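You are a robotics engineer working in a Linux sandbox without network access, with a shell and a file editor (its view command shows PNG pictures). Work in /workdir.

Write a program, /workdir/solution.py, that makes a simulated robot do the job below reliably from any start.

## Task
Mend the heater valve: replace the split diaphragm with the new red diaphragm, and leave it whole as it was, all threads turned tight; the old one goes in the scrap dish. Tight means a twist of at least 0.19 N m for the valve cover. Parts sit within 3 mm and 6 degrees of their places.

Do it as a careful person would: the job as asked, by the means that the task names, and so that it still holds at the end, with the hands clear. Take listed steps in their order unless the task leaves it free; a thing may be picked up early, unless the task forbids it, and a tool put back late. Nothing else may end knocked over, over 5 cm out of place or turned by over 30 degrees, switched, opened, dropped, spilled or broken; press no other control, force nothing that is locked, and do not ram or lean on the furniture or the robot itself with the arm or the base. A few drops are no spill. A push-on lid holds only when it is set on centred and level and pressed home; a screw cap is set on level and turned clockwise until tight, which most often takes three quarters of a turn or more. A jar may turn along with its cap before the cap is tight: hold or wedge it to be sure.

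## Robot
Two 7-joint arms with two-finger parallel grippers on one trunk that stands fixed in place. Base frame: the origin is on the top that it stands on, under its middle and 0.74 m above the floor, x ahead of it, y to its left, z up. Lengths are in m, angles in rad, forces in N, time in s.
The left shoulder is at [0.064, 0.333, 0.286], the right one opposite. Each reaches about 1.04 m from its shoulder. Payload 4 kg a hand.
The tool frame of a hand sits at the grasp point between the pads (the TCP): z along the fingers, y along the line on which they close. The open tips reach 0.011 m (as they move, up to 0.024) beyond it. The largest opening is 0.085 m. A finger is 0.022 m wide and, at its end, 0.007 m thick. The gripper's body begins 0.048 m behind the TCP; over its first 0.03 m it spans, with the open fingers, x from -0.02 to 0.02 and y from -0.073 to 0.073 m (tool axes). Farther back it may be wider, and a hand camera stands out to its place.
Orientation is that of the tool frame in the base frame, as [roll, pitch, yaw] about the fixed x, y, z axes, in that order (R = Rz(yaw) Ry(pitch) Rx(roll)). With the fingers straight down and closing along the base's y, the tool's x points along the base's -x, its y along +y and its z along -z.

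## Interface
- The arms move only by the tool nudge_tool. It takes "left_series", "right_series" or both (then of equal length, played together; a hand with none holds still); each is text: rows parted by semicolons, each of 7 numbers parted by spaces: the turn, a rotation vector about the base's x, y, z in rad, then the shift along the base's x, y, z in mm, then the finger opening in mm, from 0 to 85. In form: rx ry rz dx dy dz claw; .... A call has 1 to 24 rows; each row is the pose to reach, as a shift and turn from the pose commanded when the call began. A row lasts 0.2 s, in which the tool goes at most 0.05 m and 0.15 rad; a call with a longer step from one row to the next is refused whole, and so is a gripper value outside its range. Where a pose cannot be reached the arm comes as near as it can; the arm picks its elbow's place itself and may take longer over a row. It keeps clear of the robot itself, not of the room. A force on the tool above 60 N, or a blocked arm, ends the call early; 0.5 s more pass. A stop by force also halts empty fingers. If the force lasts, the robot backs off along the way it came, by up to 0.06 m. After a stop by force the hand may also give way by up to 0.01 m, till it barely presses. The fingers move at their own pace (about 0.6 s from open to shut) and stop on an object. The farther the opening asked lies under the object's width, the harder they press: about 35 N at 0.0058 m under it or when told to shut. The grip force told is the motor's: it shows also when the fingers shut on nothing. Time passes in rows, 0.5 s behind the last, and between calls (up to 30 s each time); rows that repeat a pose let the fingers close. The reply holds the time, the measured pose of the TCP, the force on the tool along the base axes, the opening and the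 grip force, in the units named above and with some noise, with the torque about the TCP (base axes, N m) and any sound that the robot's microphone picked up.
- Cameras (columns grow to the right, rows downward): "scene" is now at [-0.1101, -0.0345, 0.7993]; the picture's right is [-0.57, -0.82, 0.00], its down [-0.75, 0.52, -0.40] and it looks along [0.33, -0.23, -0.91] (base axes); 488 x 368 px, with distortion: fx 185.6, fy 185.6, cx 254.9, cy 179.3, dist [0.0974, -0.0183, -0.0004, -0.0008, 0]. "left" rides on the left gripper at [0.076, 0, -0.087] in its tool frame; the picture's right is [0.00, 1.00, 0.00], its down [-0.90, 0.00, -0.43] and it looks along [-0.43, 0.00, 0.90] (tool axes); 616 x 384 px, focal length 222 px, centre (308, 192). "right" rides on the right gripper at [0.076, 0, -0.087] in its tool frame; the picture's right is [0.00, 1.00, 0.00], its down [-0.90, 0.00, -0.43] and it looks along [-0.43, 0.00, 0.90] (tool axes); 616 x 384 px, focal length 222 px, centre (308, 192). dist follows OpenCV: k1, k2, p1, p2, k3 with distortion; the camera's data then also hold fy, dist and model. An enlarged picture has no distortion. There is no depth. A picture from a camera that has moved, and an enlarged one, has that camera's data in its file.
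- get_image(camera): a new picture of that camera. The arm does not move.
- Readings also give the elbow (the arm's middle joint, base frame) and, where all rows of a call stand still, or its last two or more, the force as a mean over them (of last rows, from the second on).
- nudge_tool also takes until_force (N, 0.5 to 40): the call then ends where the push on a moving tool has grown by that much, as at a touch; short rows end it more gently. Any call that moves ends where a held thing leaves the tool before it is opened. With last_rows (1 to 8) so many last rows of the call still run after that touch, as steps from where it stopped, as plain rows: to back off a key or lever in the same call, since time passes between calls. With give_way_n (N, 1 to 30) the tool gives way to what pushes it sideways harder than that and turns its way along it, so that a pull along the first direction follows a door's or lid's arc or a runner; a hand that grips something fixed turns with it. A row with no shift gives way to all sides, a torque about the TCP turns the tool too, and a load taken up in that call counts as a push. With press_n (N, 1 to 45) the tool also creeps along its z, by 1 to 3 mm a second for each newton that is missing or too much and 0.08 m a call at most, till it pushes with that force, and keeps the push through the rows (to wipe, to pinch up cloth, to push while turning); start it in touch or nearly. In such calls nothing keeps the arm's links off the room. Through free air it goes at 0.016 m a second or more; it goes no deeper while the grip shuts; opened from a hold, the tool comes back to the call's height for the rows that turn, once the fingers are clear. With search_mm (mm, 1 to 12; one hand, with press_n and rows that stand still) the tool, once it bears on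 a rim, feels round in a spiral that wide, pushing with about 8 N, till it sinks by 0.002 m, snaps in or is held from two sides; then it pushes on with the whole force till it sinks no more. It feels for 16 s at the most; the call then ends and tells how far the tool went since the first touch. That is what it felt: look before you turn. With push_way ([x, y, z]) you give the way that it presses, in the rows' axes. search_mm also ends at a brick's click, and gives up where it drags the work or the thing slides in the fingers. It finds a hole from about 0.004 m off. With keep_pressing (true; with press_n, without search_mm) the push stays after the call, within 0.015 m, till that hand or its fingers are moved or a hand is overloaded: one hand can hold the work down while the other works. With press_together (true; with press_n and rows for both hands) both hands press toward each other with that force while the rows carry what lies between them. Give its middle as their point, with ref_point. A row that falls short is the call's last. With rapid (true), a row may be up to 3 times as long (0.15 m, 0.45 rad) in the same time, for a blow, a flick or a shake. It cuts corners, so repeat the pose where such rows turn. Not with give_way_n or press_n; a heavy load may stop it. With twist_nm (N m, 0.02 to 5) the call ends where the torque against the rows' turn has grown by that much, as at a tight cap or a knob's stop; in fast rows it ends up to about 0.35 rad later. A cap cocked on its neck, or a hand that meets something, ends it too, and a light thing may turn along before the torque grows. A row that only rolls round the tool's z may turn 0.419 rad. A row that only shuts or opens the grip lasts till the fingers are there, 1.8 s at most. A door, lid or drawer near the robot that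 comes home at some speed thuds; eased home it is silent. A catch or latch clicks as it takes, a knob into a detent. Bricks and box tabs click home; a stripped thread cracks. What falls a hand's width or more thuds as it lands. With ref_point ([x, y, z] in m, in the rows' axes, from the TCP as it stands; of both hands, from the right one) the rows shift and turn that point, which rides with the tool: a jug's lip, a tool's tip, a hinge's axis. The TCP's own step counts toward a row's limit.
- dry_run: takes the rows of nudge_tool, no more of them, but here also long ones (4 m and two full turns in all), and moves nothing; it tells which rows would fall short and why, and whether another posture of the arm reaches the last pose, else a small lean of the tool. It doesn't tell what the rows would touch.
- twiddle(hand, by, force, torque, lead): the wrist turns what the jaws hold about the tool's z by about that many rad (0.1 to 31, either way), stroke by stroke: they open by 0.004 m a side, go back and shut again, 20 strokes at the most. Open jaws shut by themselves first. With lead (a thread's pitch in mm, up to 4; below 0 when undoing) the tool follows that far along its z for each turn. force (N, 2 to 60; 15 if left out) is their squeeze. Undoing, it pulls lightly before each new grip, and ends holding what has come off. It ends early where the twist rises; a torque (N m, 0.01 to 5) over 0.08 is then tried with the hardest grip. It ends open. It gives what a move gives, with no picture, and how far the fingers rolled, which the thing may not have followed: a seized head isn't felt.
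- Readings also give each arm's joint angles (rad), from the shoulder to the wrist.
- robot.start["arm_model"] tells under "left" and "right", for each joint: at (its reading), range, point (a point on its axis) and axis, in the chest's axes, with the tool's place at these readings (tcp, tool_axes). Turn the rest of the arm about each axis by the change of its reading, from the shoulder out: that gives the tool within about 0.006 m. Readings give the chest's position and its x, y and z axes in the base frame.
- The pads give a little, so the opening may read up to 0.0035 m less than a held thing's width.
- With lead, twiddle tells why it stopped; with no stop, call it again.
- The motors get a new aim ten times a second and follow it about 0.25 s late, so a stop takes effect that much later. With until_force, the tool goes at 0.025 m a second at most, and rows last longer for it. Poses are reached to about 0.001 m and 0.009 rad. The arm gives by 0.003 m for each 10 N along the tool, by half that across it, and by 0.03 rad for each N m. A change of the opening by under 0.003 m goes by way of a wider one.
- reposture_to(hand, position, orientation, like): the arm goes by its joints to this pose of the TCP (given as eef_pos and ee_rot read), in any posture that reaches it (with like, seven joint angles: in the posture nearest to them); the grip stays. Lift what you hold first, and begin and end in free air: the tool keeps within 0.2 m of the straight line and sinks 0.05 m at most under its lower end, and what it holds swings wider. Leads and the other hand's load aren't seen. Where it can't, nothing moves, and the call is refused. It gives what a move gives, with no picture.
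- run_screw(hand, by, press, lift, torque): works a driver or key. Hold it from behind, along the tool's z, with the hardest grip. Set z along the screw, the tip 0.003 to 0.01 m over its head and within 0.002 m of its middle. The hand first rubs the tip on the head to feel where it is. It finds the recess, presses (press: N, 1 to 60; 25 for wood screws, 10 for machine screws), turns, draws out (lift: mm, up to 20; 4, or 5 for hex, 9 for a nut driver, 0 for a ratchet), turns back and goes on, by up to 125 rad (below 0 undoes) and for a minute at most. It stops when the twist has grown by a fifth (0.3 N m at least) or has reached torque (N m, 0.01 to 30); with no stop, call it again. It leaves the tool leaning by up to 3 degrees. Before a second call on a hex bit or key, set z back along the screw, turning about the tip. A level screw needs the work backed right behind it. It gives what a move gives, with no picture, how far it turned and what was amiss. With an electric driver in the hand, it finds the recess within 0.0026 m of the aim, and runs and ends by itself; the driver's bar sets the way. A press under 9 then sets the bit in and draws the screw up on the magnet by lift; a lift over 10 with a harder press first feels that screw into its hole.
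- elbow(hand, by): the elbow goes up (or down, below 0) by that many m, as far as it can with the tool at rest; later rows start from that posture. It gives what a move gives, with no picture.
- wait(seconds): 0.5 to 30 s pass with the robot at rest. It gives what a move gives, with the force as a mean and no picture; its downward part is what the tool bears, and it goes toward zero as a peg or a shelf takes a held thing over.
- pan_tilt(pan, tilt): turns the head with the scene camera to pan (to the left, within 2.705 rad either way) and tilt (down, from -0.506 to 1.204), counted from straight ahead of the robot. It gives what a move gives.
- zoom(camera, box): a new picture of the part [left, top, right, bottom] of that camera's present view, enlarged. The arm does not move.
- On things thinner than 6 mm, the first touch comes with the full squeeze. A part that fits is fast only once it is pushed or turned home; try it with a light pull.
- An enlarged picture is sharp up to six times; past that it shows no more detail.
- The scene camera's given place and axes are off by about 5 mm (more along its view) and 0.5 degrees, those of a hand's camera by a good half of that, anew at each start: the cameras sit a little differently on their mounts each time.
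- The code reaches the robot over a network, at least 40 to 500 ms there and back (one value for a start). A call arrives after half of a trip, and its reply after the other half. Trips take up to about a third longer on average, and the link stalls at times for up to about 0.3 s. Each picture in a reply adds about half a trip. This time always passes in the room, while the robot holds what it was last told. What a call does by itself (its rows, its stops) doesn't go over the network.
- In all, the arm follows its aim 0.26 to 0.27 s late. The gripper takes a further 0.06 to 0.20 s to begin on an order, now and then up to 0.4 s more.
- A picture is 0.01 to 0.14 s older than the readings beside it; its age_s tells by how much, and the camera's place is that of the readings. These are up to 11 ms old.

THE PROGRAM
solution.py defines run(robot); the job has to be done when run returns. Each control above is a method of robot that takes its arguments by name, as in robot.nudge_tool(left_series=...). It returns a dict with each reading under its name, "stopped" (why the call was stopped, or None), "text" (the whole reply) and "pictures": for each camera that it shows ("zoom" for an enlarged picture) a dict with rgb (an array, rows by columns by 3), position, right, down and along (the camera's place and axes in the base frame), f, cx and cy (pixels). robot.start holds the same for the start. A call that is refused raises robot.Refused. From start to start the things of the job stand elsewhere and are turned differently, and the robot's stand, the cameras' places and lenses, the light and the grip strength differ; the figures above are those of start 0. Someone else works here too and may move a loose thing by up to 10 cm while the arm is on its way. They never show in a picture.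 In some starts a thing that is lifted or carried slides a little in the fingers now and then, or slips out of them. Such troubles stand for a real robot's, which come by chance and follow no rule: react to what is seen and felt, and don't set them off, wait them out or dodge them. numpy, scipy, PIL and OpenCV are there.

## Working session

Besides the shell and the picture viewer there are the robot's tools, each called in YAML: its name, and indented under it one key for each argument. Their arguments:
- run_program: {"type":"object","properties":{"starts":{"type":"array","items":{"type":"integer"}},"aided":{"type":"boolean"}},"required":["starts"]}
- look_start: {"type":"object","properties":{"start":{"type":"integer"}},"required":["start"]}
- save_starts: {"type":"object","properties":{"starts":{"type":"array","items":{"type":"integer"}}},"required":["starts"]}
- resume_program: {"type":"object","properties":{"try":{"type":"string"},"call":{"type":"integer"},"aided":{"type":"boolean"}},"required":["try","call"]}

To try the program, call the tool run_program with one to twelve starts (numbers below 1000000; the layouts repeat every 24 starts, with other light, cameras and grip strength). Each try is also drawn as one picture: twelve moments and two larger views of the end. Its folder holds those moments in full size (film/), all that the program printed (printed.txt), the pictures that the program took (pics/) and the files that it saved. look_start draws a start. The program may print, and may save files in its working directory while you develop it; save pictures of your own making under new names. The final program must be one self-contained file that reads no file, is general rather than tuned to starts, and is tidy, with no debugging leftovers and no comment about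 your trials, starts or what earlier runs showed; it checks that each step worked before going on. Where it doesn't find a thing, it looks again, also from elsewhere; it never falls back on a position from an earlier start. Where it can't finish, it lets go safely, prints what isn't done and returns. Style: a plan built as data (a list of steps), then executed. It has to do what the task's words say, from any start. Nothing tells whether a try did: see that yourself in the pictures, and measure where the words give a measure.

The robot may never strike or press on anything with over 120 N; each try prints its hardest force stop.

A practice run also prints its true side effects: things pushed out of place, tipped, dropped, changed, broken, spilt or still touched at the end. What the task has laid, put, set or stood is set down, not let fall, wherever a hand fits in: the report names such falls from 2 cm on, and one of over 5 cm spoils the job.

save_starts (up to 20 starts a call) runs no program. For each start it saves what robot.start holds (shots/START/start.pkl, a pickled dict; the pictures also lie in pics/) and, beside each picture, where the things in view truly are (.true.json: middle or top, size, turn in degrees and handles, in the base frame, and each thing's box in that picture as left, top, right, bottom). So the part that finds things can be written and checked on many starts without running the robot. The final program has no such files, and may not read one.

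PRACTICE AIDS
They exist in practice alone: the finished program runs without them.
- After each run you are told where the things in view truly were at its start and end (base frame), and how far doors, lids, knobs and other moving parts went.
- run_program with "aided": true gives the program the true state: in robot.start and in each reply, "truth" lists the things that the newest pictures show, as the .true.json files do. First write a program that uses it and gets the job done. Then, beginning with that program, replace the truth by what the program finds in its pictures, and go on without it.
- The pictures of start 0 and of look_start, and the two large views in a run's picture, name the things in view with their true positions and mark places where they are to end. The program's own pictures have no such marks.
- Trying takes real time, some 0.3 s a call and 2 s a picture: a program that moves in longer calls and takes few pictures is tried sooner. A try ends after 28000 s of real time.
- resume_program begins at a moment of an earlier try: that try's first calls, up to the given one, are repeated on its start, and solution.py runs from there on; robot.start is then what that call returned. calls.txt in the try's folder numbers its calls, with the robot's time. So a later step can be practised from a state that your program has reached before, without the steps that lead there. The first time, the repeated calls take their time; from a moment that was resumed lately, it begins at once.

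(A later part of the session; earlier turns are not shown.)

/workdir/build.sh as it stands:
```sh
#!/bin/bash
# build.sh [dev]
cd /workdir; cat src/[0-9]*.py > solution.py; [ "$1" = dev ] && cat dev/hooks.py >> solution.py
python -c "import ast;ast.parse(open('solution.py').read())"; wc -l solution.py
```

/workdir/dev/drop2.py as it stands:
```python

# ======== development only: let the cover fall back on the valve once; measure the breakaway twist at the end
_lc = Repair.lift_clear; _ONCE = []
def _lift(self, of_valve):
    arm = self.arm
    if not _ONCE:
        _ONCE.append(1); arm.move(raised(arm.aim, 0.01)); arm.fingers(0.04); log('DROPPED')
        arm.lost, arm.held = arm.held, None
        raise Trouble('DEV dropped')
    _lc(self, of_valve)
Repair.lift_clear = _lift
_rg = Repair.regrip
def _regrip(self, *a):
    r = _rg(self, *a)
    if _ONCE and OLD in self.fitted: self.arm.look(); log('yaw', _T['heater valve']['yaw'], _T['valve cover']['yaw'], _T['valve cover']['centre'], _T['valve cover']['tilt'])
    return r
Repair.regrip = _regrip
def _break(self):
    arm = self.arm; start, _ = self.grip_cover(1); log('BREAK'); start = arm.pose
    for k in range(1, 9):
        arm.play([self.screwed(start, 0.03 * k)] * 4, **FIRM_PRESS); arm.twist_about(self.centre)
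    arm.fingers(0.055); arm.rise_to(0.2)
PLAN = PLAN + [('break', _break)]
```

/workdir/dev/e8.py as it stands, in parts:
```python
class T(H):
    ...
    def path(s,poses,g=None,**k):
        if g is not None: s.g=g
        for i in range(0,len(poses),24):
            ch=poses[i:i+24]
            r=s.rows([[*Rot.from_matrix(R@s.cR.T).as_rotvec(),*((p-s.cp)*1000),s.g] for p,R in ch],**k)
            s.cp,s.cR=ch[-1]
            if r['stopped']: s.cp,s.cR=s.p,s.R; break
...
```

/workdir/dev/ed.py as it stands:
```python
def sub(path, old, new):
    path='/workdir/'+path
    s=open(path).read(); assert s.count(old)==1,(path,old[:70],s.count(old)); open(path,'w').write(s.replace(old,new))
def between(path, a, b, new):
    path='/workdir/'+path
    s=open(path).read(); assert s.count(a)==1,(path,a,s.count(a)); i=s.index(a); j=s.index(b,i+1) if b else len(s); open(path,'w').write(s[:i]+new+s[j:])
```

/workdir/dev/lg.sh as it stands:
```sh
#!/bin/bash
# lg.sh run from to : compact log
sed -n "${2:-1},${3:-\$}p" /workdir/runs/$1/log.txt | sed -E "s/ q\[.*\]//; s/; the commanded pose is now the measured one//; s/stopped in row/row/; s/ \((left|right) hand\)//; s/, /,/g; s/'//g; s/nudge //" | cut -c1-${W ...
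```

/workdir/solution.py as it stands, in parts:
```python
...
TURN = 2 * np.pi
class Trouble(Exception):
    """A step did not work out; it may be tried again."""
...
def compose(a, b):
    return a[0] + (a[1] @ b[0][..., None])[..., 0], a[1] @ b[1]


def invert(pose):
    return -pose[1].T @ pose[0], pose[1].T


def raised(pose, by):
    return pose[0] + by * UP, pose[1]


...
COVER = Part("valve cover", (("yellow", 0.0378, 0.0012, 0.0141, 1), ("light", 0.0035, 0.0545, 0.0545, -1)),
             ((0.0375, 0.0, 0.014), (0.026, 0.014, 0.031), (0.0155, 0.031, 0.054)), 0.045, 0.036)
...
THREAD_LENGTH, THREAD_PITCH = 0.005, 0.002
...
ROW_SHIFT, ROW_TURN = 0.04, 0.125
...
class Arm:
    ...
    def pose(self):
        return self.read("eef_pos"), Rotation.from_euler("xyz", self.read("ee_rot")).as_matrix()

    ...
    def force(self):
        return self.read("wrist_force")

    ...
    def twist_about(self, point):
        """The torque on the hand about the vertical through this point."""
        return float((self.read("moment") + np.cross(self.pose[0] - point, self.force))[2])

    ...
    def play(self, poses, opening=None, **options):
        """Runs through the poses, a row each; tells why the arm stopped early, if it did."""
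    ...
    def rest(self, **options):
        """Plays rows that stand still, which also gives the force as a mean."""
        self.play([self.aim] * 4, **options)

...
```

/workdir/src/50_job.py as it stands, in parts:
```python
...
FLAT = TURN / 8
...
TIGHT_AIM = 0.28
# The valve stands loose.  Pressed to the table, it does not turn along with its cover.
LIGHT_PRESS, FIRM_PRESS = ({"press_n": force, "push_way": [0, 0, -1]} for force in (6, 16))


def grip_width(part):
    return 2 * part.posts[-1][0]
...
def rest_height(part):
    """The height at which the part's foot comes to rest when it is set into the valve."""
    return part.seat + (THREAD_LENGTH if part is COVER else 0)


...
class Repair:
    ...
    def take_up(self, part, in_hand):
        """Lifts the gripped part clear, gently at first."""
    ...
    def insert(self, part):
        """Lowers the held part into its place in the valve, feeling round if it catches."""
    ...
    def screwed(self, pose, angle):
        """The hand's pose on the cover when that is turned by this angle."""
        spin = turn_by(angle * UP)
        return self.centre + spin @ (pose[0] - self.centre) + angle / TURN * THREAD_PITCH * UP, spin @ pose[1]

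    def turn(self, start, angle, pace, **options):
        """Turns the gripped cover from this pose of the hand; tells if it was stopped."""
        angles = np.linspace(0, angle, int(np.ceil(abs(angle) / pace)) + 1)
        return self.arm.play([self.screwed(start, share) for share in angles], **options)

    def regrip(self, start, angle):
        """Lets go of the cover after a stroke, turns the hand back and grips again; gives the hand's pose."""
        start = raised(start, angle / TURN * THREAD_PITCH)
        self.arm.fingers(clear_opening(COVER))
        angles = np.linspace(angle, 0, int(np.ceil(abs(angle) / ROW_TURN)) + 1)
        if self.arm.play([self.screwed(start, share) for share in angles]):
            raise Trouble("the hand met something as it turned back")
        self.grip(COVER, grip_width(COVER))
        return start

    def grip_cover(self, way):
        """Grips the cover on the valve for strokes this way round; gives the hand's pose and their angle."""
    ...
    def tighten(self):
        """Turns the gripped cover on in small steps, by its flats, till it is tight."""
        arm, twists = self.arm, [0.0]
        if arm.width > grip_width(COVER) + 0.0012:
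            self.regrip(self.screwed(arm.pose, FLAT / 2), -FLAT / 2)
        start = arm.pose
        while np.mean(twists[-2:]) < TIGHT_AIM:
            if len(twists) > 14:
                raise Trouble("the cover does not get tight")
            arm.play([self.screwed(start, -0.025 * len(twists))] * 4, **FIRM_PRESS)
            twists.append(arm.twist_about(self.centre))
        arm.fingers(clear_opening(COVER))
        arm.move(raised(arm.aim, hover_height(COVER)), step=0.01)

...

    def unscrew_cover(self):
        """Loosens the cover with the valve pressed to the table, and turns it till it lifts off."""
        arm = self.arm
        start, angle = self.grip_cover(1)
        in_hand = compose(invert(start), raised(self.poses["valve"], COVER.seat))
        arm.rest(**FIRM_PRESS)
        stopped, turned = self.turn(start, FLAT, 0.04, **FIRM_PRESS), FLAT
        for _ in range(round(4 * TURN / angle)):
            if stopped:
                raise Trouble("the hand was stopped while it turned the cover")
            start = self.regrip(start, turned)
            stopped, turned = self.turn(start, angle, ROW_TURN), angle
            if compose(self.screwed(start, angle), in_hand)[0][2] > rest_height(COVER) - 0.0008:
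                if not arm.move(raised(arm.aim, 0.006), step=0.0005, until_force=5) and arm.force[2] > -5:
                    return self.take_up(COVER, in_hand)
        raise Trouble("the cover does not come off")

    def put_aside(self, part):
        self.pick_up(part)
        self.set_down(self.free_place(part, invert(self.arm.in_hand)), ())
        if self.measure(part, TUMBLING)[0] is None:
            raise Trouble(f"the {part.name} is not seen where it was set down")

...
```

```bash
cd /workdir && for s in 69 66 63; do echo "#### $s"; n=$(grep -n "DROPPED" runs/027_start$s/log.txt | head -1 | cut -d: -f1); m=$(grep -n "== put the cover aside" runs/027_start$s/log.txt | head -1 | cut -d: -f1); W=200 dev/lg.sh 027_start$s $((n-12)) $m | grep -v "zoom\|get_image" | sed 's/the force on the tool changed.*//' | cut -c1-170; done
```

```text
#### 69
  73 r x14  t157.7 p[282.5,-369.2,108.3] y-63 l9.8 F[-0.5,-0.2,0.1] M[0.01,0.0,0.03]  w0.0531 g0.0 
  74 r x2  t159.2 p[280.9,-369.6,107.8] y-63 l9.9 F[-3.1,-0.2,1.0] M[0.02,-0.02,0.02]  w0.0304 g20.2 
  75 r x14  t162.7 p[281.6,-367.4,108.4] y28 l10.0 F[-3.6,1.1,1.2] M[-0.04,0.08,-0.03]  w0.0304 g19.7 
  76 r x13 {until_force: 5} t164.4 p[281.6,-367.4,108.4] y28 l9.9 F[-1.3,0.1,-0.5] M[0.0,0.03,0.0]  w0.0304 g19.8 STOP row 5: 
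  77 r x2  t165.8 p[283.0,-367.4,108.5] y28 l9.9 F[-0.8,0.3,-1.1] M[-0.01,0.02,0.03]  w0.0531 g0.1 
  78 r x14  t169.3 p[283.5,-369.4,109.1] y-63 l9.5 F[0.5,0.7,0.7] M[0.0,-0.01,-0.01]  w0.0531 g0.0 
  79 r x2  t171.3 p[281.3,-370.3,109.3] y-63 l9.7 F[-3.6,-2.0,1.3] M[-0.03,-0.05,0.0]  w0.0302 g19.9 
  80 r x14  t174.8 p[282.9,-367.3,109.7] y27 l9.7 F[-3.7,0.0,0.5] M[-0.03,0.1,-0.01]  w0.0302 g19.8 
  81 r x13 {until_force: 5} t178.1 p[285.9,-368.1,115.6] y27 l9.7 F[0.7,0.5,-2.8] M[0.0,0.01,0.0]  w0.0302 g19.9 
  82 r x7 {until_force: 9} t180.2 p[285.0,-368.0,127.2] y27 l9.7 F[0.5,0.4,-1.7] M[-0.01,0.0,0.0]  w0.0302 g19.7 
  83 r x1  t181.1 p[284.9,-369.0,136.9] y27 l9.7 F[-0.2,-0.1,-2.2] M[0.0,-0.02,0.02] foot[283.7,-369.9,77.5] w0.0302 g20.0 
  84 r x2  t182.5 p[285.1,-369.0,136.8] y27 l9.7 F[1.0,0.1,-0.5] M[-0.02,0.01,0.01] foot[283.9,-369.9,77.4] w0.0402 g0.1 
DROPPED
!! Trouble(DEV dropped) [pick_up,unscrew_cover,take_up,_lift]
  85 r x2  t183.8 p[285.1,-369.0,136.8] y27 l9.7 F[-0.1,0.6,0.1] M[-0.01,0.02,0.01]  w0.0534 g0.1 
  86 r x4  t185.3 p[284.3,-368.5,169.7] y27 l9.6 F[-0.1,0.6,-0.8] M[-0.05,-0.01,0.0]  w0.0534 g0.1 
== unscrew the cover
  87 r x2  t186.4 p[286.7,-371.1,157.3] y22 l9.7 F[0.0,1.0,0.1] M[0.01,0.0,0.02]  w0.0534 g0.1 
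  88 r x1  t187.4 p[285.2,-368.6,157.3] y22 l9.7 F[0.2,0.2,0.1] M[-0.01,0.01,0.04]  w0.0534 g0.1 
    fit valve cover  q0.33 at[277.2,-371.9,40.6] tilt23.5 err[-2.8,-3.9,-9.4] T0 
    spot valve cover -> [286.0,-366.0,45.0] 0.1s
    fit valve cover  q0.59 at[280.7,-369.0,50.8] tilt14.1 err[0.7,-1.0,0.8] T0 
  90 r x15  t191.8 p[280.5,-368.2,209.0] y-68 l0.1 F[-0.4,1.0,-0.9] M[0.0,-0.01,0.03]  w0.0534 g0.1 
    fit valve cover  q0.67 at[280.6,-367.9,49.8] tilt6.1 err[0.6,0.1,-0.2] T0 
    fit valve cover  q0.47 at[281.1,-368.2,50.6] tilt0.5 err[1.1,-0.2,0.6] T0 
  92 r x3  t193.8 p[287.1,-369.1,156.0] y-68 l4.1 F[0.5,0.0,0.2] M[0.02,-0.02,0.0]  w0.0534 g0.1 
    fit valve cover  q0.77 at[281.1,-368.2,50.7] tilt0.5 err[1.1,-0.2,0.7] T0 
  94 r x1  t195.2 p[282.1,-367.4,157.3] y-68 l0.6 F[0.1,-0.2,-1.0] M[0.01,0.0,0.02]  w0.0534 g0.0 
  95 r x10 {until_force: 8} t197.9 p[282.1,-368.0,108.6] y-68 l0.6 F[0.3,0.2,0.8] M[0.0,0.01,-0.01]  w0.0534 g0.0 
    fit valve cover  q0.75 at[281.0,-368.6,50.7] tilt0.5 err[1.0,-0.6,0.7] T0 
  97 r x1  t199.2 p[281.6,-368.8,109.0] y-69 l0.6 F[-0.1,0.5,0.1] M[0.01,-0.01,0.01]  w0.0534 g0.0 
  98 r x2  t200.6 p[280.3,-368.8,108.9] y-68 l0.2 F[-2.3,-2.2,0.8] M[-0.02,0.07,0.05]  w0.0317 g19.7 
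  99 r x6 {until_force: 9} t202.0 p[279.8,-367.7,109.7] y-68 l0.3 F[-1.7,2.0,-0.5] M[0.05,-0.01,-0.05]  w0.0305 g19.7 STOP row 4: 
  100 r x1  t202.9 p[279.9,-367.8,109.7] y-68 l0.6 F[-4.7,2.6,2.7] M[0.04,0.0,0.03]  w0.0305 g20.0 
!! Trouble(the valve cover does not come away) [pick_up,take_up]
  101 r x2  t204.8 p[279.8,-367.7,109.6] y-68 l0.5 F[0.5,0.5,0.5] M[0.02,-0.01,0.01]  w0.053 g0.0 
  102 r x7  t206.9 p[283.3,-368.0,171.1] y-68 l0.5 F[0.2,-0.4,-0.9] M[0.07,0.02,-0.02]  w0.053 g0.0 
== unscrew the cover
  103 r x4  t208.5 p[281.6,-369.3,157.6] y-45 l0.1 F[-0.1,-0.2,-0.1] M[0.0,-0.01,-0.01]  w0.053 g0.1 
  104 r x1  t209.3 p[281.7,-368.5,154.8] y-45 l-0.1 F[0.9,0.6,-0.4] M[-0.01,-0.01,-0.02]  w0.053 g0.1 
    fit valve  q0.96 at[280.6,-367.7,5.1] tilt0.0 err[0.6,-0.7,5.1] T0 
  106 r x4  t211.3 p[282.0,-366.8,156.8] y-67 l-0.1 F[0.0,0.1,0.0] M[-0.02,-0.03,0.01]  w0.053 g0.1 
  107 r x1  t212.2 p[279.8,-368.8,154.8] y-67 l-0.2 F[0.2,-0.4,-0.6] M[-0.05,-0.01,0.0]  w0.053 g0.0 
  108 r x10 {until_force: 8} t214.9 p[280.5,-368.1,105.8] y-67 l-0.2 F[0.1,-0.2,-1.3] M[0.02,0.03,0.02]  w0.053 g0.1 
    fit valve  q0.85 at[280.6,-367.6,5.1] tilt0.0 err[0.6,-0.6,5.1] T0 
  110 r x1  t216.0 p[281.3,-367.5,105.9] y-67 l-0.2 F[0.1,0.1,-0.2] M[0.03,0.03,0.0]  w0.053 g0.1 
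  111 r x2  t217.5 p[279.8,-367.8,105.8] y-67 l0.2 F[-1.9,-2.5,0.2] M[0.02,-0.04,-0.01]  w0.0306 g19.8 
  112 r x4 {press_n: 16,push_way: [0,0,-1]} t219.0 p[279.8,-368.1,104.8] y-67 l0.1 F[-4.5,-1.2,15.6] M[-0.04,0.02,0.07]  w0.0306 g19.7 
  113 r x21 {press_n: 16,push_way: [0,0,-1]} t223.8 p[282.0,-368.2,104.9] y-23 l-0.1 F[-2.9,-3.1,18.0] M[0.04,0.08,-0.13]  w0.032 g19.5 
  114 r x2  t225.7 p[282.0,-368.2,104.8] y-23 l-0.0 F[-0.1,-0.5,-0.4] M[0.01,0.01,-0.02]  w0.0539 g0.1 
  115 r x8  t228.1 p[280.7,-367.1,108.4] y-67 l-0.0 F[0.1,0.5,0.5] M[-0.07,0.0,-0.01]  w0.0539 g0.1 
  116 r x2  t229.5 p[279.5,-367.4,108.3] y-67 l-0.0 F[-2.5,-1.4,0.2] M[-0.01,-0.04,0.01]  w0.0315 g19.7 
yaw -61.0 165.0 [0.28,-0.367,0.077] 0
  118 r x14  t233.3 p[280.9,-367.0,109.0] y23 l0.1 F[0.1,0.9,-0.1] M[-0.01,0.0,-0.24]  w0.0325 g19.4 
  119 r x13 {until_force: 5} t235.2 p[280.6,-367.1,109.0] y23 l0.1 F[-0.7,2.3,0.2] M[-0.01,-0.03,0.0]  w0.0325 g19.5 STOP row 6: 
  120 r x2  t236.4 p[280.9,-368.3,109.4] y23 l0.1 F[-0.1,0.1,-0.1] M[0.0,-0.03,-0.01]  w0.0536 g0.0 
  121 r x14  t239.9 p[281.6,-368.1,108.7] y-67 l0.2 F[-0.6,-0.1,0.4] M[0.02,0.0,-0.01]  w0.0536 g0.0 
  122 r x2  t241.4 p[281.1,-368.3,108.6] y-67 l0.2 F[-2.2,-2.6,0.2] M[0.02,-0.01,0.03]  w0.0329 g19.7 
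yaw -43.0 -175.0 [0.28,-0.367,0.077] 0
  124 r x14  t245.3 p[280.8,-368.0,109.4] y22 l-0.1 F[0.8,0.2,-1.2] M[0.04,0.02,-0.33]  w0.0316 g19.8 
  125 r x13 {until_force: 5} t248.6 p[280.7,-367.6,115.7] y23 l-0.2 F[0.1,0.7,-2.3] M[0.0,-0.03,0.02]  w0.0305 g19.0 
  126 r x7 {until_force: 9} t250.7 p[281.5,-368.2,127.6] y23 l-0.2 F[0.1,0.7,-2.1] M[-0.01,0.01,-0.03]  w0.0305 g19.6 
  127 r x6  t252.5 p[281.3,-367.6,190.3] y23 l-0.1 F[0.4,-0.4,-2.6] M[0.0,0.0,0.0] foot[281.4,-367.6,132.5] w0.0305 g19.2 
== put the cover aside
#### 66
  67 l x14  t149.6 p[175.8,227.8,109.5] y-91 l20.2 F[-0.9,0.3,0.2] M[-0.01,-0.01,0.02]  w0.0531 g0.1 
  68 l x2  t151.0 p[174.8,228.1,109.3] y-91 l20.2 F[-3.3,-1.1,0.0] M[0.02,-0.04,-0.02]  w0.0303 g21.9 
  69 l x14  t154.3 p[178.7,231.5,109.9] y-1 l20.1 F[-3.1,1.3,0.0] M[-0.02,0.05,-0.06]  w0.0303 g21.5 
  70 l x13 {until_force: 5} t155.8 p[178.6,231.5,109.9] y-1 l20.1 F[-1.1,0.7,-0.2] M[-0.05,0.06,0.04]  w0.0303 g21.9 STOP row 4: 
  71 l x2  t157.1 p[179.4,231.4,109.9] y-2 l20.1 F[0.7,0.7,0.1] M[-0.03,-0.02,-0.02]  w0.053 g0.1 
  72 l x14  t160.5 p[175.6,227.4,109.7] y-92 l20.2 F[0.7,0.8,-0.8] M[0.03,-0.04,0.03]  w0.053 g0.0 
  73 l x2  t161.8 p[174.6,227.5,109.4] y-91 l20.1 F[-3.7,-0.6,0.0] M[-0.01,-0.04,0.02]  w0.03 g22.0 
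  74 l x14  t165.2 p[179.7,231.3,110.0] y-1 l20.0 F[-0.3,1.0,0.3] M[0.02,0.02,-0.01]  w0.03 g21.9 
  75 l x13 {until_force: 5} t168.4 p[179.5,230.9,115.2] y-1 l20.0 F[0.4,-1.1,-1.2] M[-0.01,-0.01,0.02]  w0.03 g22.0 
  76 l x7 {until_force: 9} t170.3 p[179.6,231.6,128.7] y-1 l19.9 F[0.3,0.3,-2.1] M[-0.01,-0.01,0.0]  w0.03 g21.7 
  77 l x1  t171.1 p[179.2,231.3,138.4] y-2 l20.0 F[0.1,-0.2,-2.2] M[0.02,-0.01,-0.02] foot[175.9,231.7,78.1] w0.03 g21.7 
  78 l x2  t172.3 p[179.4,231.1,138.7] y-1 l20.0 F[-0.1,-0.5,0.5] M[0.0,0.01,0.03] foot[176.1,231.5,78.4] w0.0401 g0.1 
DROPPED
!! Trouble(DEV dropped) [pick_up,unscrew_cover,take_up,_lift]
  79 l x2  t173.5 p[179.3,231.2,138.6] y-1 l20.0 F[0.1,0.4,-0.8] M[0.04,-0.02,0.0]  w0.0531 g0.1 
  80 l x4  t174.8 p[179.4,231.3,170.2] y-1 l19.9 F[-0.2,-0.2,0.6] M[-0.02,-0.01,0.02]  w0.0531 g0.1 
== unscrew the cover
  81 l x4  t176.3 p[227.7,217.4,128.1] y-15 l20.2 F[0.1,0.6,0.3] M[-0.03,-0.02,0.0]  w0.0531 g0.0 
    fit valve cover  q0.09 at[169.0,244.9,20.8] tilt15.1 err[-6.0,12.9,-29.2] T0 
    spot valve cover -> [190.0,230.0,45.0] 0.2s
    fit valve cover  q0.35 at[191.8,229.2,61.9] tilt24.2 err[16.8,-2.8,11.9] T0 
    spot valve cover -> [194.0,226.0,45.0] 0.2s
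  84 l x3  t178.7 p[197.1,225.1,153.1] y-22 l19.7 F[0.4,0.8,-0.6] M[-0.01,0.01,0.01]  w0.0531 g0.0 
    fit valve cover  q0.45 at[174.5,231.4,48.6] tilt11.9 err[-0.5,-0.6,-1.4] T0 
    spot valve cover -> [178.0,230.0,45.0] 0.2s
    fit valve cover  q0.44 at[178.1,229.9,51.4] tilt3.2 err[3.1,-2.1,1.4] T0 
    spot valve cover -> [178.0,230.0,45.0] 0.2s
  87 l x2  t180.8 p[180.9,228.8,153.2] y-30 l19.8 F[-0.1,-0.4,0.2] M[0.01,0.01,-0.01]  w0.0531 g0.1 
    fit valve cover  q0.52 at[176.0,230.7,50.4] tilt4.0 err[1.0,-1.3,0.4] T0 
    spot valve cover -> [174.0,234.0,45.0] 0.1s
    fit valve cover  q0.51 at[176.0,230.7,50.5] tilt3.9 err[1.0,-1.3,0.5] T0 
  89 l x16  t185.3 p[176.0,230.6,208.3] y-120 l-0.3 F[0.0,0.5,-0.5] M[0.0,-0.02,0.01]  w0.0531 g0.1 
    fit valve cover  q0.64 at[174.9,231.4,50.0] tilt0.2 err[-0.1,-0.6,-0.0] T0 
    fit valve cover  q0.64 at[174.9,231.4,50.0] tilt0.2 err[-0.1,-0.6,-0.0] T0 
  91 l x8  t188.1 p[175.5,226.9,157.9] y-90 l20.5 F[0.1,-0.7,-0.3] M[0.01,0.01,0.02]  w0.0531 g0.1 
  92 l x10 {until_force: 8} t190.7 p[175.0,227.3,110.7] y-90 l20.4 F[-0.8,-0.1,-0.1] M[-0.02,0.0,0.02]  w0.0531 g0.0 
    fit valve cover  q0.63 at[174.8,230.2,50.0] tilt0.2 err[-0.2,-1.8,-0.0] T0 
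  94 l x1  t191.8 p[175.3,227.0,110.1] y-90 l20.4 F[0.0,0.4,0.1] M[-0.03,0.01,0.01]  w0.0531 g0.0 
  95 l x2  t193.2 p[174.8,227.0,110.1] y-90 l20.4 F[-2.4,0.0,0.6] M[0.0,0.04,0.02]  w0.0302 g21.6 
  96 l x6 {until_force: 9} t194.3 p[175.5,226.9,110.1] y-90 l20.3 F[1.0,-0.1,1.2] M[-0.09,-0.03,-0.04]  w0.0302 g21.9 STOP row 3: 
  97 l x1  t195.0 p[175.5,226.8,110.1] y-90 l20.4 F[4.3,1.0,1.3] M[-0.04,-0.17,0.04]  w0.0302 g21.4 
!! Trouble(the valve cover does not come away) [pick_up,take_up]
  98 l x2  t196.8 p[175.5,226.8,110.0] y-90 l20.4 F[0.3,0.2,-0.2] M[-0.02,-0.01,0.01]  w0.0532 g0.1 
  99 l x6  t198.6 p[174.7,226.0,170.4] y-90 l20.0 F[-0.1,-0.7,-1.0] M[0.0,0.03,-0.01]  w0.0532 g0.1 
== unscrew the cover
  100 l x1  t199.5 p[175.0,225.7,158.6] y-90 l20.1 F[-0.6,-0.5,-0.4] M[0.02,-0.03,0.01]  w0.0532 g0.1 
    fit valve  q1.00 at[175.5,231.0,5.0] tilt0.0 err[-0.5,-0.0,5.0] T0 
  102 l x1  t200.6 p[175.5,226.8,158.9] y-91 l20.0 F[0.0,-0.6,0.8] M[0.03,0.02,0.03]  w0.0532 g0.0 
  103 l x10 {until_force: 8} t203.2 p[174.9,227.3,110.1] y-91 l20.1 F[-1.3,-0.1,0.3] M[-0.01,0.01,0.01]  w0.0532 g0.1 
    fit valve  q0.89 at[175.4,229.0,5.0] tilt0.0 err[-0.6,-2.0,5.0] T0 
  105 l x1  t204.1 p[175.2,224.5,110.3] y-91 l20.0 F[0.0,-0.3,0.4] M[-0.01,0.01,0.06]  w0.0532 g0.1 
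  106 l x2  t206.0 p[175.4,224.8,110.2] y-91 l20.1 F[-0.7,0.8,1.7] M[0.0,-0.02,-0.05]  w0.0303 g21.7 
  107 l x4 {press_n: 16,push_way: [0,0,-1]} t207.3 p[175.3,224.7,109.5] y-91 l20.3 F[-0.3,0.0,14.8] M[0.09,0.02,0.03]  w0.0303 g22.2 
  108 l x21 {press_n: 16,push_way: [0,0,-1]} t212.1 p[183.9,222.8,106.5] y-46 l19.0 F[12.3,-2.0,14.6] M[0.03,-0.25,-0.16]  w0.0312 g21.8 
  109 l x2  t213.9 p[184.0,222.8,106.5] y-46 l19.0 F[0.3,0.7,0.9] M[0.03,-0.01,0.0]  w0.0535 g0.1 
  110 l x8  t216.1 p[175.5,224.7,110.8] y-91 l20.0 F[-0.6,0.0,-0.4] M[0.0,0.0,-0.01]  w0.0535 g0.0 
  111 l x2  t218.0 p[175.5,225.0,110.8] y-91 l20.0 F[-0.6,0.0,0.2] M[0.0,0.0,0.01]  w0.0303 g21.4 
yaw -88.0 135.0 [0.175,0.231,0.077] 0
  113 l x14  t221.4 p[178.4,229.1,110.9] y-1 l20.1 F[-1.1,1.2,0.3] M[0.01,0.04,-0.29]  w0.0329 g21.9 
  114 l x13 {until_force: 5} t224.6 p[178.4,228.4,116.5] y-1 l20.0 F[0.2,0.9,-1.7] M[0.02,-0.04,-0.03]  w0.0329 g21.3 
  115 l x7 {until_force: 9} t226.6 p[179.6,228.2,128.8] y-1 l20.0 F[-0.4,-0.3,-1.6] M[0.01,-0.02,-0.03]  w0.0329 g21.8 
  116 l x6  t228.3 p[178.4,229.0,190.7] y-1 l20.0 F[0.1,-0.2,-2.0] M[-0.04,-0.05,-0.02] foot[175.1,228.7,130.4] w0.0329 g21.7 
== put the cover aside
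#### 63
  68 r x14  t151.7 p[351.4,-226.5,107.5] y-37 l-0.1 F[-0.4,-0.5,0.2] M[-0.01,0.04,0.01]  w0.0532 g0.1 
  69 r x2  t153.2 p[350.8,-227.2,107.6] y-37 l-0.0 F[-0.5,0.1,0.2] M[0.01,0.03,0.01]  w0.0305 g26.1 
  70 r x14  t156.6 p[352.5,-229.0,107.9] y52 l0.2 F[3.5,-6.3,0.3] M[-0.02,-0.07,-0.05]  w0.0305 g26.8 
  71 r x13 {until_force: 5} t158.4 p[352.4,-228.7,108.0] y53 l0.0 F[0.8,-2.5,0.7] M[-0.12,-0.02,0.05]  w0.0305 g26.5 STOP row 6: 
  72 r x2  t159.6 p[351.4,-226.6,108.4] y53 l-0.0 F[1.4,-0.2,-1.0] M[0.0,-0.02,-0.01]  w0.0532 g0.0 
  73 r x14  t163.1 p[350.3,-226.9,108.2] y-38 l-0.1 F[1.1,0.4,0.4] M[-0.02,-0.03,0.02]  w0.0532 g0.0 
  74 r x2  t165.0 p[351.8,-224.7,108.7] y-37 l-0.3 F[1.1,3.4,1.2] M[0.09,0.05,-0.01]  w0.0306 g26.7 
  75 r x14  t168.5 p[351.7,-227.7,108.9] y53 l0.1 F[2.9,-1.7,0.0] M[-0.03,-0.1,-0.01]  w0.0306 g26.3 
  76 r x13 {until_force: 5} t171.7 p[350.3,-227.2,114.4] y53 l0.2 F[0.5,0.7,-1.0] M[-0.06,-0.12,-0.02]  w0.0306 g26.5 
  77 r x6 {until_force: 9} t173.5 p[350.2,-226.0,127.0] y53 l0.1 F[-0.2,0.5,-1.8] M[0.0,0.0,0.01]  w0.0306 g26.3 
  78 r x1  t174.3 p[350.2,-226.2,137.3] y53 l0.2 F[0.8,0.8,-1.4] M[0.0,0.02,0.02] foot[350.0,-226.3,79.5] w0.0306 g26.7 
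  79 r x2  t175.6 p[350.5,-226.1,136.8] y53 l0.2 F[0.4,-0.3,-0.1] M[0.02,0.01,-0.01] foot[350.3,-226.2,79.0] w0.0401 g0.0 
DROPPED
!! Trouble(DEV dropped) [pick_up,unscrew_cover,take_up,_lift]
  80 r x2  t176.8 p[350.4,-226.1,136.8] y53 l0.2 F[0.6,-0.3,0.0] M[-0.01,-0.04,0.03]  w0.0531 g0.0 
  81 r x4  t178.2 p[350.8,-226.3,170.1] y53 l0.1 F[0.4,-0.1,-0.1] M[0.0,0.0,0.0]  w0.0531 g0.0 
== unscrew the cover
  82 r x5  t180.0 p[313.3,-271.8,106.1] y52 l0.2 F[-0.3,0.2,0.2] M[0.03,0.01,-0.03]  w0.0531 g0.0 
  83 r x1  t180.8 p[314.0,-274.1,106.0] y53 l-0.2 F[0.1,-0.4,0.6] M[0.02,0.05,-0.01]  w0.0531 g0.1 
    fit valve cover  q0.03 at[354.2,-228.0,-0.1] tilt1.7 err[1.2,-2.0,-50.1] T0 
    spot valve cover -> [354.0,-226.0,45.0] 0.1s
    fit valve cover  q0.73 at[353.6,-224.8,50.5] tilt2.9 err[0.6,1.2,0.5] T0 
  85 r x17  t185.4 p[352.7,-224.7,208.0] y143 l0.1 F[-0.6,0.4,-1.0] M[-0.02,0.01,-0.02]  w0.0531 g0.0 
    fit valve cover  q0.71 at[353.7,-225.2,50.6] tilt0.2 err[0.7,0.8,0.6] T0 
    fit valve cover  q0.71 at[353.7,-225.2,50.6] tilt0.2 err[0.7,0.8,0.6] T0 
  87 r x3  t187.2 p[352.7,-225.3,156.7] y142 l-0.0 F[0.0,-0.1,1.0] M[0.03,0.0,0.01]  w0.0531 g0.0 
    fit valve cover  q0.81 at[354.2,-225.0,50.3] tilt0.5 err[1.2,1.0,0.3] T0 
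  89 r x1  t188.5 p[352.9,-225.0,155.8] y142 l-0.0 F[0.4,-0.3,-0.6] M[0.0,-0.02,0.0]  w0.0531 g0.1 
  90 r x10 {until_force: 8} t191.1 p[352.6,-224.4,107.5] y142 l-0.0 F[0.5,-0.8,0.2] M[0.0,-0.04,0.01]  w0.0531 g0.1 
    fit valve cover  q0.75 at[353.8,-224.8,50.3] tilt0.5 err[0.8,1.2,0.3] T0 
  92 r x1  t192.2 p[352.9,-224.4,107.9] y142 l-0.0 F[-0.1,0.4,0.1] M[-0.01,-0.02,0.0]  w0.0531 g0.1 
  93 r x2  t194.2 p[352.1,-225.3,108.2] y143 l0.2 F[-1.6,-1.5,0.8] M[0.0,-0.1,0.03]  w0.0306 g26.7 
  94 r x6 {until_force: 9} t195.6 p[352.4,-224.8,108.2] y142 l0.1 F[-1.3,-0.8,0.3] M[-0.01,0.04,0.01]  w0.0306 g26.5 STOP row 4: 
  95 r x1  t196.4 p[352.5,-224.8,108.2] y143 l0.2 F[-2.8,-0.8,1.1] M[-0.04,0.13,0.02]  w0.0306 g26.8 
!! Trouble(the valve cover does not come away) [pick_up,take_up]
  96 r x2  t198.2 p[352.5,-224.8,108.2] y143 l0.2 F[0.4,-0.3,0.3] M[0.01,0.0,-0.01]  w0.0533 g0.0 
  97 r x7  t200.3 p[353.6,-223.8,170.0] y143 l0.7 F[0.7,0.1,0.1] M[-0.02,0.01,0.0]  w0.0533 g0.0 
== unscrew the cover
  98 r x24  t205.8 p[354.8,-224.6,170.1] y-28 l0.3 F[0.2,0.2,0.3] M[0.0,0.03,0.02]  w0.0533 g0.0 
  99 r x3  t207.0 p[354.9,-225.5,155.5] y-45 l0.3 F[0.0,-0.2,0.4] M[0.02,-0.02,0.0]  w0.0533 g0.1 
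    fit valve  q1.00 at[354.7,-224.7,5.0] tilt0.0 err[1.7,1.3,5.0] T0 
  101 r x2  t208.5 p[355.9,-224.8,154.7] y-37 l0.3 F[0.4,0.0,-0.5] M[0.0,0.0,0.03]  w0.0533 g0.0 
  102 r x1  t209.4 p[354.2,-224.4,157.2] y-37 l-0.0 F[0.4,0.5,0.3] M[-0.01,0.0,0.01]  w0.0533 g0.2 
  103 r x10 {until_force: 8} t212.1 p[353.9,-224.5,108.8] y-37 l-0.0 F[-0.1,0.5,-0.4] M[0.01,0.02,-0.01]  w0.0533 g0.2 
    fit valve  q0.91 at[354.6,-224.5,5.0] tilt0.0 err[1.6,1.5,5.0] T0 
  105 r x1  t213.2 p[354.0,-224.5,108.9] y-37 l-0.0 F[0.6,0.0,-0.2] M[-0.01,0.02,0.03]  w0.0533 g0.0 
  106 r x2  t214.6 p[353.8,-224.8,109.0] y-37 l-0.0 F[-1.4,-1.5,1.2] M[-0.06,0.03,-0.01]  w0.0306 g26.8 
  107 r x4 {press_n: 16,push_way: [0,0,-1]} t216.1 p[353.5,-225.3,107.8] y-37 l-0.1 F[-3.7,-4.2,16.0] M[-0.06,0.1,-0.04]  w0.0306 g26.6 
  108 r x21 {press_n: 16,push_way: [0,0,-1]} t220.9 p[354.2,-225.3,104.9] y7 l-0.1 F[-4.2,-4.9,16.4] M[-0.05,0.11,-0.09]  w0.0306 g26.9 
  109 r x2  t222.8 p[354.1,-225.2,104.9] y7 l-0.1 F[-0.2,0.2,-0.4] M[0.0,0.01,-0.01]  w0.0532 g0.0 
  110 r x8  t225.0 p[353.4,-224.4,107.0] y-37 l-0.0 F[-0.6,0.0,0.4] M[0.0,-0.03,-0.02]  w0.0532 g0.1 
  111 r x2  t226.4 p[353.1,-224.8,107.2] y-37 l-0.0 F[-1.7,-2.2,0.8] M[-0.03,0.03,-0.02]  w0.0304 g26.8 
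yaw -33.0 -128.0 [0.354,-0.225,0.078] 0
  113 r x14  t230.1 p[353.3,-225.3,107.4] y53 l0.1 F[-1.7,-3.4,0.5] M[-0.09,0.08,0.01]  w0.0304 g26.7 
  114 r x13 {until_force: 5} t233.3 p[353.9,-224.6,112.7] y52 l-0.2 F[0.2,-0.4,-1.2] M[-0.01,0.01,0.0]  w0.0304 g26.7 
  115 r x7 {until_force: 9} t235.3 p[354.0,-224.6,125.8] y52 l-0.3 F[-0.7,0.9,-2.0] M[0.02,-0.03,0.0]  w0.0304 g26.6 
  116 r x6  t237.2 p[354.3,-224.6,190.9] y52 l-0.2 F[1.1,0.2,-1.1] M[0.04,0.04,0.02] foot[354.4,-224.4,133.1] w0.0304 g26.6 
== put the cover aside
```

```bash
cd /workdir && cat dev/exp_loose.py; cat dev/ed.py; sed -n 296,317p src/50_job.py; grep -n "" runs/027_start70/calls.txt | sed -n 60,90p | cut -c1-140
```

```text
def _exp(self):
    arm=self.arm
    start,angle=self.grip_cover(1)
    log('PRESS')
    for f in (8,12,16):
        arm.play([arm.aim]*8,press_n=f,push_way=[0,0,-1]); arm.rest()
    start=arm.pose
    for k in range(1,21):
        arm.play([self.screwed(arm.aim,0.025)]*5,press_n=16,push_way=[0,0,-1])
        arm.twist_about(self.centre)
        if k%5==0: arm.look(); log('yaw',_T['heater valve']['yaw'],_T['valve cover']['yaw'])
    arm.fingers(0.055)
PLAN=PLAN[:2]+[('exp',_exp)]
ATTEMPTS=2
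def sub(path, old, new):
    path='/workdir/'+path
    s=open(path).read(); assert s.count(old)==1,(path,old[:70],s.count(old)); open(path,'w').write(s.replace(old,new))
def between(path, a, b, new):
    path='/workdir/'+path
    s=open(path).read(); assert s.count(a)==1,(path,a,s.count(a)); i=s.index(a); j=s.index(b,i+1) if b else len(s); open(path,'w').write(s[:i]+new+s[j:])
        cost = cost + 0.02 * np.abs(roll - self.arm.roll) + 0.015 * np.abs(roll)
        best = np.argmin(cost)
        return (points[best], axes[best]), cost[best]

    def stroke(self, hold, way):
        """The best stroke with this hold on two flats of the cover: the hand's first pose, its cost, and the angle."""
        cover = raised(self.poses["valve"], COVER.seat)
        points, axes, strain = self.costs(cover, hold, ["valve"], clear_opening(COVER))
        roll, steps = self.arm.roll_at(points, axes), round(FLAT / YAWS[1])
        choices = []
        for flats in (1, 2):
            worst = np.max([np.roll(strain + 0.01 * np.abs(roll), -way * k) for k in range(flats * steps + 1)], 0)
            best = steps * np.argmin(worst[::steps])
            choices.append(((points[best], axes[best]), worst[best] + 0.6 / flats, way * flats * FLAT))
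        return min(choices, key=lambda choice: choice[1])

    def at_valve(self, part, hold):
        """The best pose of the hand that holds the part in its seat, and its cost."""
        return self.easiest(part, self.seat_of(part), hold, ["valve", part.name])

    def at_dish(self, part, hold):
        return self.easiest(part, self.poses[DISH.name], hold, [DISH.name, part.name])
60:60 145.3 s nudge_tool
61:61 149.0 s nudge_tool
62:62 150.7 s nudge_tool
63:63 154.4 s nudge_tool
64:64 156.2 s nudge_tool
65:65 159.8 s nudge_tool
66:66 161.7 s nudge_tool
67:67 165.3 s nudge_tool
68:68 167.0 s nudge_tool
69:69 170.7 s nudge_tool
70:70 172.7 s nudge_tool
71:71 174.5 s nudge_tool
72:72 178.2 s nudge_tool
73:73 179.9 s nudge_tool
74:74 183.6 s nudge_tool
75:75 185.5 s nudge_tool
76:76 187.0 s nudge_tool
77:77 190.7 s nudge_tool
78:78 192.3 s nudge_tool
79:79 196.0 s nudge_tool
80:80 199.5 s nudge_tool
81:81 201.8 s nudge_tool
82:82 202.8 s nudge_tool
83:83 204.3 s nudge_tool
84:84 206.0 s nudge_tool
85:85 207.7 s nudge_tool
86:86 209.5 s nudge_tool
87:87 210.7 s nudge_tool
88:88 211.0 s zoom
89:89 215.8 s nudge_tool
90:90 216.2 s zoom
```

```bash
cd /workdir && cat > dev/exp_top.py <<'EOF'
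import numpy as np
from scipy.spatial.transform import Rotation
MODE = 'MODE_'
def run(robot):
    h = 'left'; C = np.array([0.2312, 0.2592, 0.1])
    st = [robot.start]
    def show(tag):
        r = st[0]; p = np.array(r[h+'_eef_pos']); F = np.array(r[h+'_wrist_force'])
        tw = (np.array(r[h+'_moment']) + np.cross(p - C, F))[2]
        print(tag, 'p', np.round(p*1000,1), 'yaw', round(np.degrees(r[h+'_ee_rot'][2]),1), 'F', F, 'tw', round(tw,2), 'w', r[h+'_grip_width'], (r['stopped'] or '')[:40])
    def truth():
        r = robot.get_image(camera=h); T = {t['name']: t for t in r['truth']}
        print('   valve', T['heater valve']['yaw'], 'cover', T['valve cover']['yaw'], T['valve cover']['centre'], T['valve cover']['tilt'])
    def go(rows, **o):
        p = np.array(st[0][h+'_eef_pos'])
        s = ';'.join(f'0 0 {a:.4f} 0 0 {z:.3f} 0' for a, z in rows)
        st[0] = robot.nudge_tool(**{h+'_series': s}, ref_point=[*(C-p)[:2], 0], **o)
    go([(0,0)]*3); show('start'); truth()
    if MODE == 'A':
        for k in range(16):
            go([(0.087, 0.028)]*4); show(f'turn {5*k+5}')
            if k % 4 == 3: truth()
        for f in (2, 3, 4, 5, 6):
            go([(0,0)]*6, press_n=f, push_way=[0,0,1]); show(f'pull {f}')
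        truth()
    if MODE == 'B':
        go([(0,0)]*6, press_n=5, push_way=[0,0,1]); show('pull')
        for k in range(12):
            go([(0.087, 0.028)]*4, press_n=5, push_way=[0,0,1]); show(f'turn {5*k+5}')
            if st[0][h+'_eef_pos'][2] > 0.118: break
        truth()
EOF
sed 's/MODE_/A/' dev/exp_top.py > solution.py
```

```text
(no output)
```

resume_program:
  try: "027_start70"
  call: 100
  aided: true

```text
start 70: the program ran to its end; ended at 270 s after 28 calls; force stops 0; side effects: va cover is still touched; picture: runs/028_start70/film.png
truly, at the start (base frame, m): heater valve middle [0.231, 0.26, 0.028], turned -105.0 degrees; red diaphragm middle [0.279, 0.431, 0.014], turned -82.0 degrees; push pin middle [0.231, 0.26, 0.081], turned -105.0 degrees; valve cover middle [0.231, 0.26, 0.072], turned -105.0 degrees; scrap top [0.149, 0.077, 0.004], turned -87.0 degrees; heater valve leaflet middle [0.452, 0.23, 0.133], turned -93.0 degrees; scrap dish middle [0.149, 0.077, 0.01], turned -87.0 degrees; repair mat middle [0.175, 0.49, 0.004], turned -90.0 degrees
truly, at the end (base frame, m): heater valve middle [0.23, 0.26, 0.028], turned -30.0 degrees; red diaphragm middle [0.279, 0.431, 0.014], turned -82.0 degrees; valve cover middle [0.231, 0.26, 0.092], turned -161.0 degrees; scrap top [0.149, 0.077, 0.004], turned -87.0 degrees; heater valve leaflet middle [0.452, 0.23, 0.133], turned -93.0 degrees; scrap dish middle [0.149, 0.077, 0.01], turned -87.0 degrees; repair mat middle [0.175, 0.49, 0.004], turned -90.0 degrees
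start p [233.4 258.  109.6] yaw -60.0 F [1.7 4.4 0. ] tw 0.0 w 0.0307 
   valve -101.0 cover 120.0 [0.232, 0.261, 0.077] 0
turn 5 p [233.2 257.7 109.5] yaw -55.9 F [-0.2  2.3  0. ] tw -0.36 w 0.0307 
turn 10 p [232.8 257.2 109.4] yaw -50.9 F [-0.2  0.2  0.6] tw -0.44 w 0.0307 
turn 15 p [233.  257.1 109.3] yaw -45.7 F [-0.4 -0.1  0.2] tw -0.44 w 0.0309 
turn 20 p [233.1 257.1 109.2] yaw -40.8 F [-1.  -0.3 -1. ] tw -0.35 w 0.0309 
   valve -86.0 cover 137.0 [0.231, 0.259, 0.077] 0
turn 25 p [233.3 257.3 109.2] yaw -35.7 F [ 0.9 -0.5  0.5] tw -0.37 w 0.0309 
turn 30 p [233.2 257.4 109.2] yaw -30.5 F [0.8 0.  0. ] tw -0.25 w 0.0313 
turn 35 p [234.  258.2 109.3] yaw -25.7 F [ 1.2 -2.1 -0.4] tw -0.24 w 0.0308 
turn 40 p [233.4 258.8 109.5] yaw -20.6 F [-2.1 -0.4  0.6] tw -0.31 w 0.0308 
   valve -65.0 cover 158.0 [0.23, 0.26, 0.077] 0
turn 45 p [233.9 258.8 109.6] yaw -16.0 F [ 1.4 -2.6  3.1] tw -0.32 w 0.0308 
turn 50 p [233.8 259.7 109.7] yaw -10.9 F [ 0.5 -0.3  1.1] tw -0.42 w 0.0308 
turn 55 p [233.7 260.  109.6] yaw -6.1 F [ 1.3  0.8 -0.1] tw -0.34 w 0.0308 
turn 60 p [233.7 260.2 109.6] yaw -0.9 F [-0.5  0.2  0.1] tw -0.41 w 0.0308 
   valve -47.0 cover 177.0 [0.231, 0.26, 0.077] 0
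turn 65 p [233.6 260.2 109.5] yaw 4.1 F [0.1 0.6 0.2] tw -0.36 w 0.0312 
turn 70 p [233.7 260.3 109.2] yaw 8.8 F [0.3 0.1 0.3] tw -0.45 w 0.0312 
turn 75 p [233.8 260.6 109. ] yaw 13.9 F [-0.3  1.   0. ] tw -0.32 w 0.0312 
turn 80 p [233.6 260.6 108.9] yaw 18.9 F [-0.1 -0.3 -0.3] tw -0.44 w 0.0315 
   valve -30.0 cover -167.0 [0.231, 0.26, 0.077] 0
pull 2 p [233.5 260.7 110.6] yaw 19.6 F [-0.6 -0.3  0.2] tw -0.05 w 0.0305 
pull 3 p [233.7 260.6 113.5] yaw 19.6 F [ 0.7  0.7 -2. ] tw -0.01 w 0.0305 
pull 4 p [233.2 260.7 115.1] yaw 19.6 F [-0.5  0.  -1.8] tw -0.02 w 0.0305 
pull 5 p [233.5 260.9 119. ] yaw 19.6 F [-0.2  0.1 -2.4] tw -0.03 w 0.0305 
pull 6 p [233.7 261.6 123.9] yaw 19.6 F [-0.1 -0.5 -2.1] tw -0.01 w 0.0305 
   valve -30.0 cover -161.0 [0.231, 0.26, 0.092] 0
```

```bash
cd /workdir && sed 's/MODE_/B/' dev/exp_top.py > solution.py
```

```text
(no output)
```

resume_program:
  try: "027_start70"
  call: 100
  aided: true

```text
start 70: the program ran to its end; ended at 236 s after 7 calls; force stops 0; side effects: va cover is still touched; picture: runs/029_start70/film.png
truly, at the start (base frame, m): heater valve middle [0.231, 0.26, 0.028], turned -105.0 degrees; red diaphragm middle [0.279, 0.431, 0.014], turned -82.0 degrees; push pin middle [0.231, 0.26, 0.081], turned -105.0 degrees; valve cover middle [0.231, 0.26, 0.072], turned -105.0 degrees; scrap top [0.149, 0.077, 0.004], turned -87.0 degrees; heater valve leaflet middle [0.452, 0.23, 0.133], turned -93.0 degrees; scrap dish middle [0.149, 0.077, 0.01], turned -87.0 degrees; repair mat middle [0.175, 0.49, 0.004], turned -90.0 degrees
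truly, at the end (base frame, m): heater valve middle [0.232, 0.26, 0.028], turned -101.0 degrees; red diaphragm middle [0.279, 0.431, 0.014], turned -82.0 degrees; push pin middle [0.231, 0.259, 0.081], turned -101.0 degrees; valve cover middle [0.231, 0.26, 0.081], turned 135.0 degrees; scrap top [0.149, 0.077, 0.004], turned -87.0 degrees; heater valve leaflet middle [0.452, 0.23, 0.133], turned -93.0 degrees; scrap dish middle [0.149, 0.077, 0.01], turned -87.0 degrees; repair mat middle [0.175, 0.49, 0.004], turned -90.0 degrees
start p [233.4 258.  109.6] yaw -60.0 F [1.8 4.4 0. ] tw 0.0 w 0.0307 
   valve -101.0 cover 120.0 [0.232, 0.261, 0.077] 0
pull p [232.5 256.7 111.8] yaw -60.1 F [ 0.8  0.2 -1.5] tw 0.0 w 0.0307 
turn 5 p [233.3 256.9 114.5] yaw -55.1 F [-0.7 -0.3 -1.8] tw 0.02 w 0.0307 
turn 10 p [233.  257.  116.7] yaw -49.9 F [ 0.9 -1.  -1.1] tw -0.03 w 0.0307 
turn 15 p [233.5 257.6 118.5] yaw -45.1 F [ 0.7 -0.8 -1.5] tw 0.02 w 0.0307 
   valve -101.0 cover 135.0 [0.231, 0.26, 0.081] 0
```

```bash
cd /workdir && for d in runs/026* runs/027*; do echo -n "${d:5} "; awk '/== screw the cover/{f=1} /== see that/{f=0} /BREAK/{f=1; printf " | BREAK "} f&&/twist /&&!/nudge/{printf "%s ", $2} f&&/nudge/{match($0,/ w[0-9.]+ g[0-9.]+/); last=substr($0,RSTART,RLENGTH)} f&&/twist /&&!/nudge/{keep=last} END{print keep}' $d/log.txt; done
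```

```text
026_start60 0.146 0.146 0.196 0.243 0.254 0.276 0.275 0.308  w0.0304 g34.9
026_start61 0.094 0.177 0.185 0.175 0.223 0.254 0.247 0.269 0.318  w0.0307 g33.7
026_start62 0.123 0.194 0.183 0.253 0.254 0.294 0.245 0.287 0.297  w0.0306 g30.9
026_start63 0.159 0.238 0.199 0.241 0.23 0.26 0.28 0.353  w0.0306 g26.9
026_start64 0.169 0.169 0.199 0.208 0.238 0.268 0.278 0.288  w0.0306 g34.4
026_start65 0.143 0.183 0.193 0.244 0.245 0.254 0.324  w0.0304 g33.8
026_start66 0.106 0.196 0.223 0.3 0.325  w0.0304 g21.7
026_start67 0.159 0.216 0.265 0.288 0.198 0.282 0.237 0.349  w0.0305 g24.9
026_start68 0.17 0.153 0.192 0.161 0.21 0.261 0.254 0.282 0.262 0.292 0.323  w0.0303 g42.7
026_start69 0.084 0.165 0.205 0.215 0.229 0.29 0.22 0.281 0.335  w0.0305 g19.6
026_start70 0.108 0.125 0.176 0.139 0.2 0.229 0.197 0.24 0.246 0.282 0.248 0.355  w0.0304 g33.2
026_start71 0.091 0.21 0.2 0.239 0.249 0.289 0.279  w0.0303 g20.4
027_start63 0.066 0.133 0.173 0.194 0.223 0.241 0.21 0.269 0.281 0.28  | BREAK -0.323 -0.245 -0.245 -0.276 -0.234 -0.164 -0.175 -0.134  w0.0306 g26.6
027_start66 0.145 0.199 0.13 0.205 0.239 0.241 0.245 0.284 0.273 0.256 0.31  | BREAK -0.235 -0.222 -0.213 -0.267 -0.222 -0.216 -0.207 -0.186  w0.0305 g21.5
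027_start69 0.058 0.085 0.095 0.11 0.201 0.169 0.2 0.181 0.191 0.212 0.248 0.253 0.271 0.303  | BREAK -0.188 -0.307 -0.245 -0.253 -0.254 -0.224 -0.242 -0.174  w0.0306 g19.8
027_start70 0.162 0.165 0.213 0.185 0.191 0.24 0.288 0.291  | BREAK -0.284 -0.287 -0.279 -0.222 -0.217 -0.128 -0.128 -0.137  w0.0301 g32.6
```

```bash
cd /workdir && python - <<'EOF'
import sys; sys.path.insert(0,'dev')
from ed import *
J='src/50_job.py'
sub(J,'''LIGHT_PRESS, FIRM_PRESS = ({"press_n": force, "push_way": [0, 0, -1]} for force in (6, 16))
''','''LIGHT_PRESS, FIRM_PRESS = ({"press_n": force, "push_way": [0, 0, -1]} for force in (6, 16))
# At the top of its thread the cover has to be pulled, or it takes the valve round with it.
LIGHT_PULL = {"press_n": 5, "push_way": [0, 0, 1]}
''')
between(J,'''    def unscrew_cover(self):''','''    def put_aside''','''    def unscrew_cover(self):
        """Loosens the cover with the valve pressed to the table, and turns it till it lifts off."""
        arm = self.arm
        start, angle = self.grip_cover(1)
        in_hand = compose(invert(start), raised(self.poses["valve"], COVER.seat))
        if self.poses["valve"][0][2] < THREAD_LENGTH / 2:
            arm.rest(**FIRM_PRESS)
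            self.turn_back(start, FLAT, 0.04, **FIRM_PRESS)
            start = self.regrip(start, FLAT)
        for _ in range(round(4 * TURN / angle)):
            if compose(start, in_hand)[0][2] < rest_height(COVER) - 0.0015:
                self.turn_back(start, angle, ROW_TURN)
            elif self.pull_off(angle):
                return self.take_up(COVER, in_hand)
            start = self.regrip(start, angle)
        raise Trouble("the cover does not come off")

''')
sub(J,'''    def regrip(self, start, angle):''','''    def turn_back(self, start, angle, pace, **options):
        if self.turn(start, angle, pace, **options):
            raise Trouble("the hand was stopped while it turned the cover")

    def follows_pull(self):
        """Pulls lightly at the gripped cover; tells whether it rises."""
        arm, height = self.arm, self.arm.pose[0][2]
        if arm.play([arm.aim] * 8, **LIGHT_PULL):
            raise Trouble("the hand was stopped while it pulled at the cover")
        return arm.pose[0][2] > height + 0.0015 and arm.force[2] > -4

    def pull_off(self, angle):
        """Tries whether the cover comes off, as it is or after a stroke under a light pull."""
        if self.follows_pull():
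            return True
        self.turn_back(self.arm.aim, angle, ROW_TURN, **LIGHT_PULL)
        return self.follows_pull()

    def regrip(self, start, angle):''')
sub(J,'''        arm, twists = self.arm, [0.0]
''','''        arm, twists = self.arm, [0.0, 0.0]
''')
sub(J,'''        while np.mean(twists[-2:]) < TIGHT_AIM:
            if len(twists) > 14:
                raise Trouble("the cover does not get tight")
            arm.play([self.screwed(start, -0.025 * len(twists))] * 4, **FIRM_PRESS)
            twists.append(arm.twist_about(self.centre))
''','''        for angle in -0.025 * np.arange(1, 21):
            arm.play([self.screwed(start, angle)] * 4, **FIRM_PRESS)
            twists.append(arm.twist_about(self.centre))
            if np.mean(twists[-3:]) > TIGHT_AIM:
                break
        else:
            raise Trouble("the cover does not get tight")
''')
EOF
./build.sh dev; cat dev/drop2.py >> solution.py
```

```text
1745 solution.py
```

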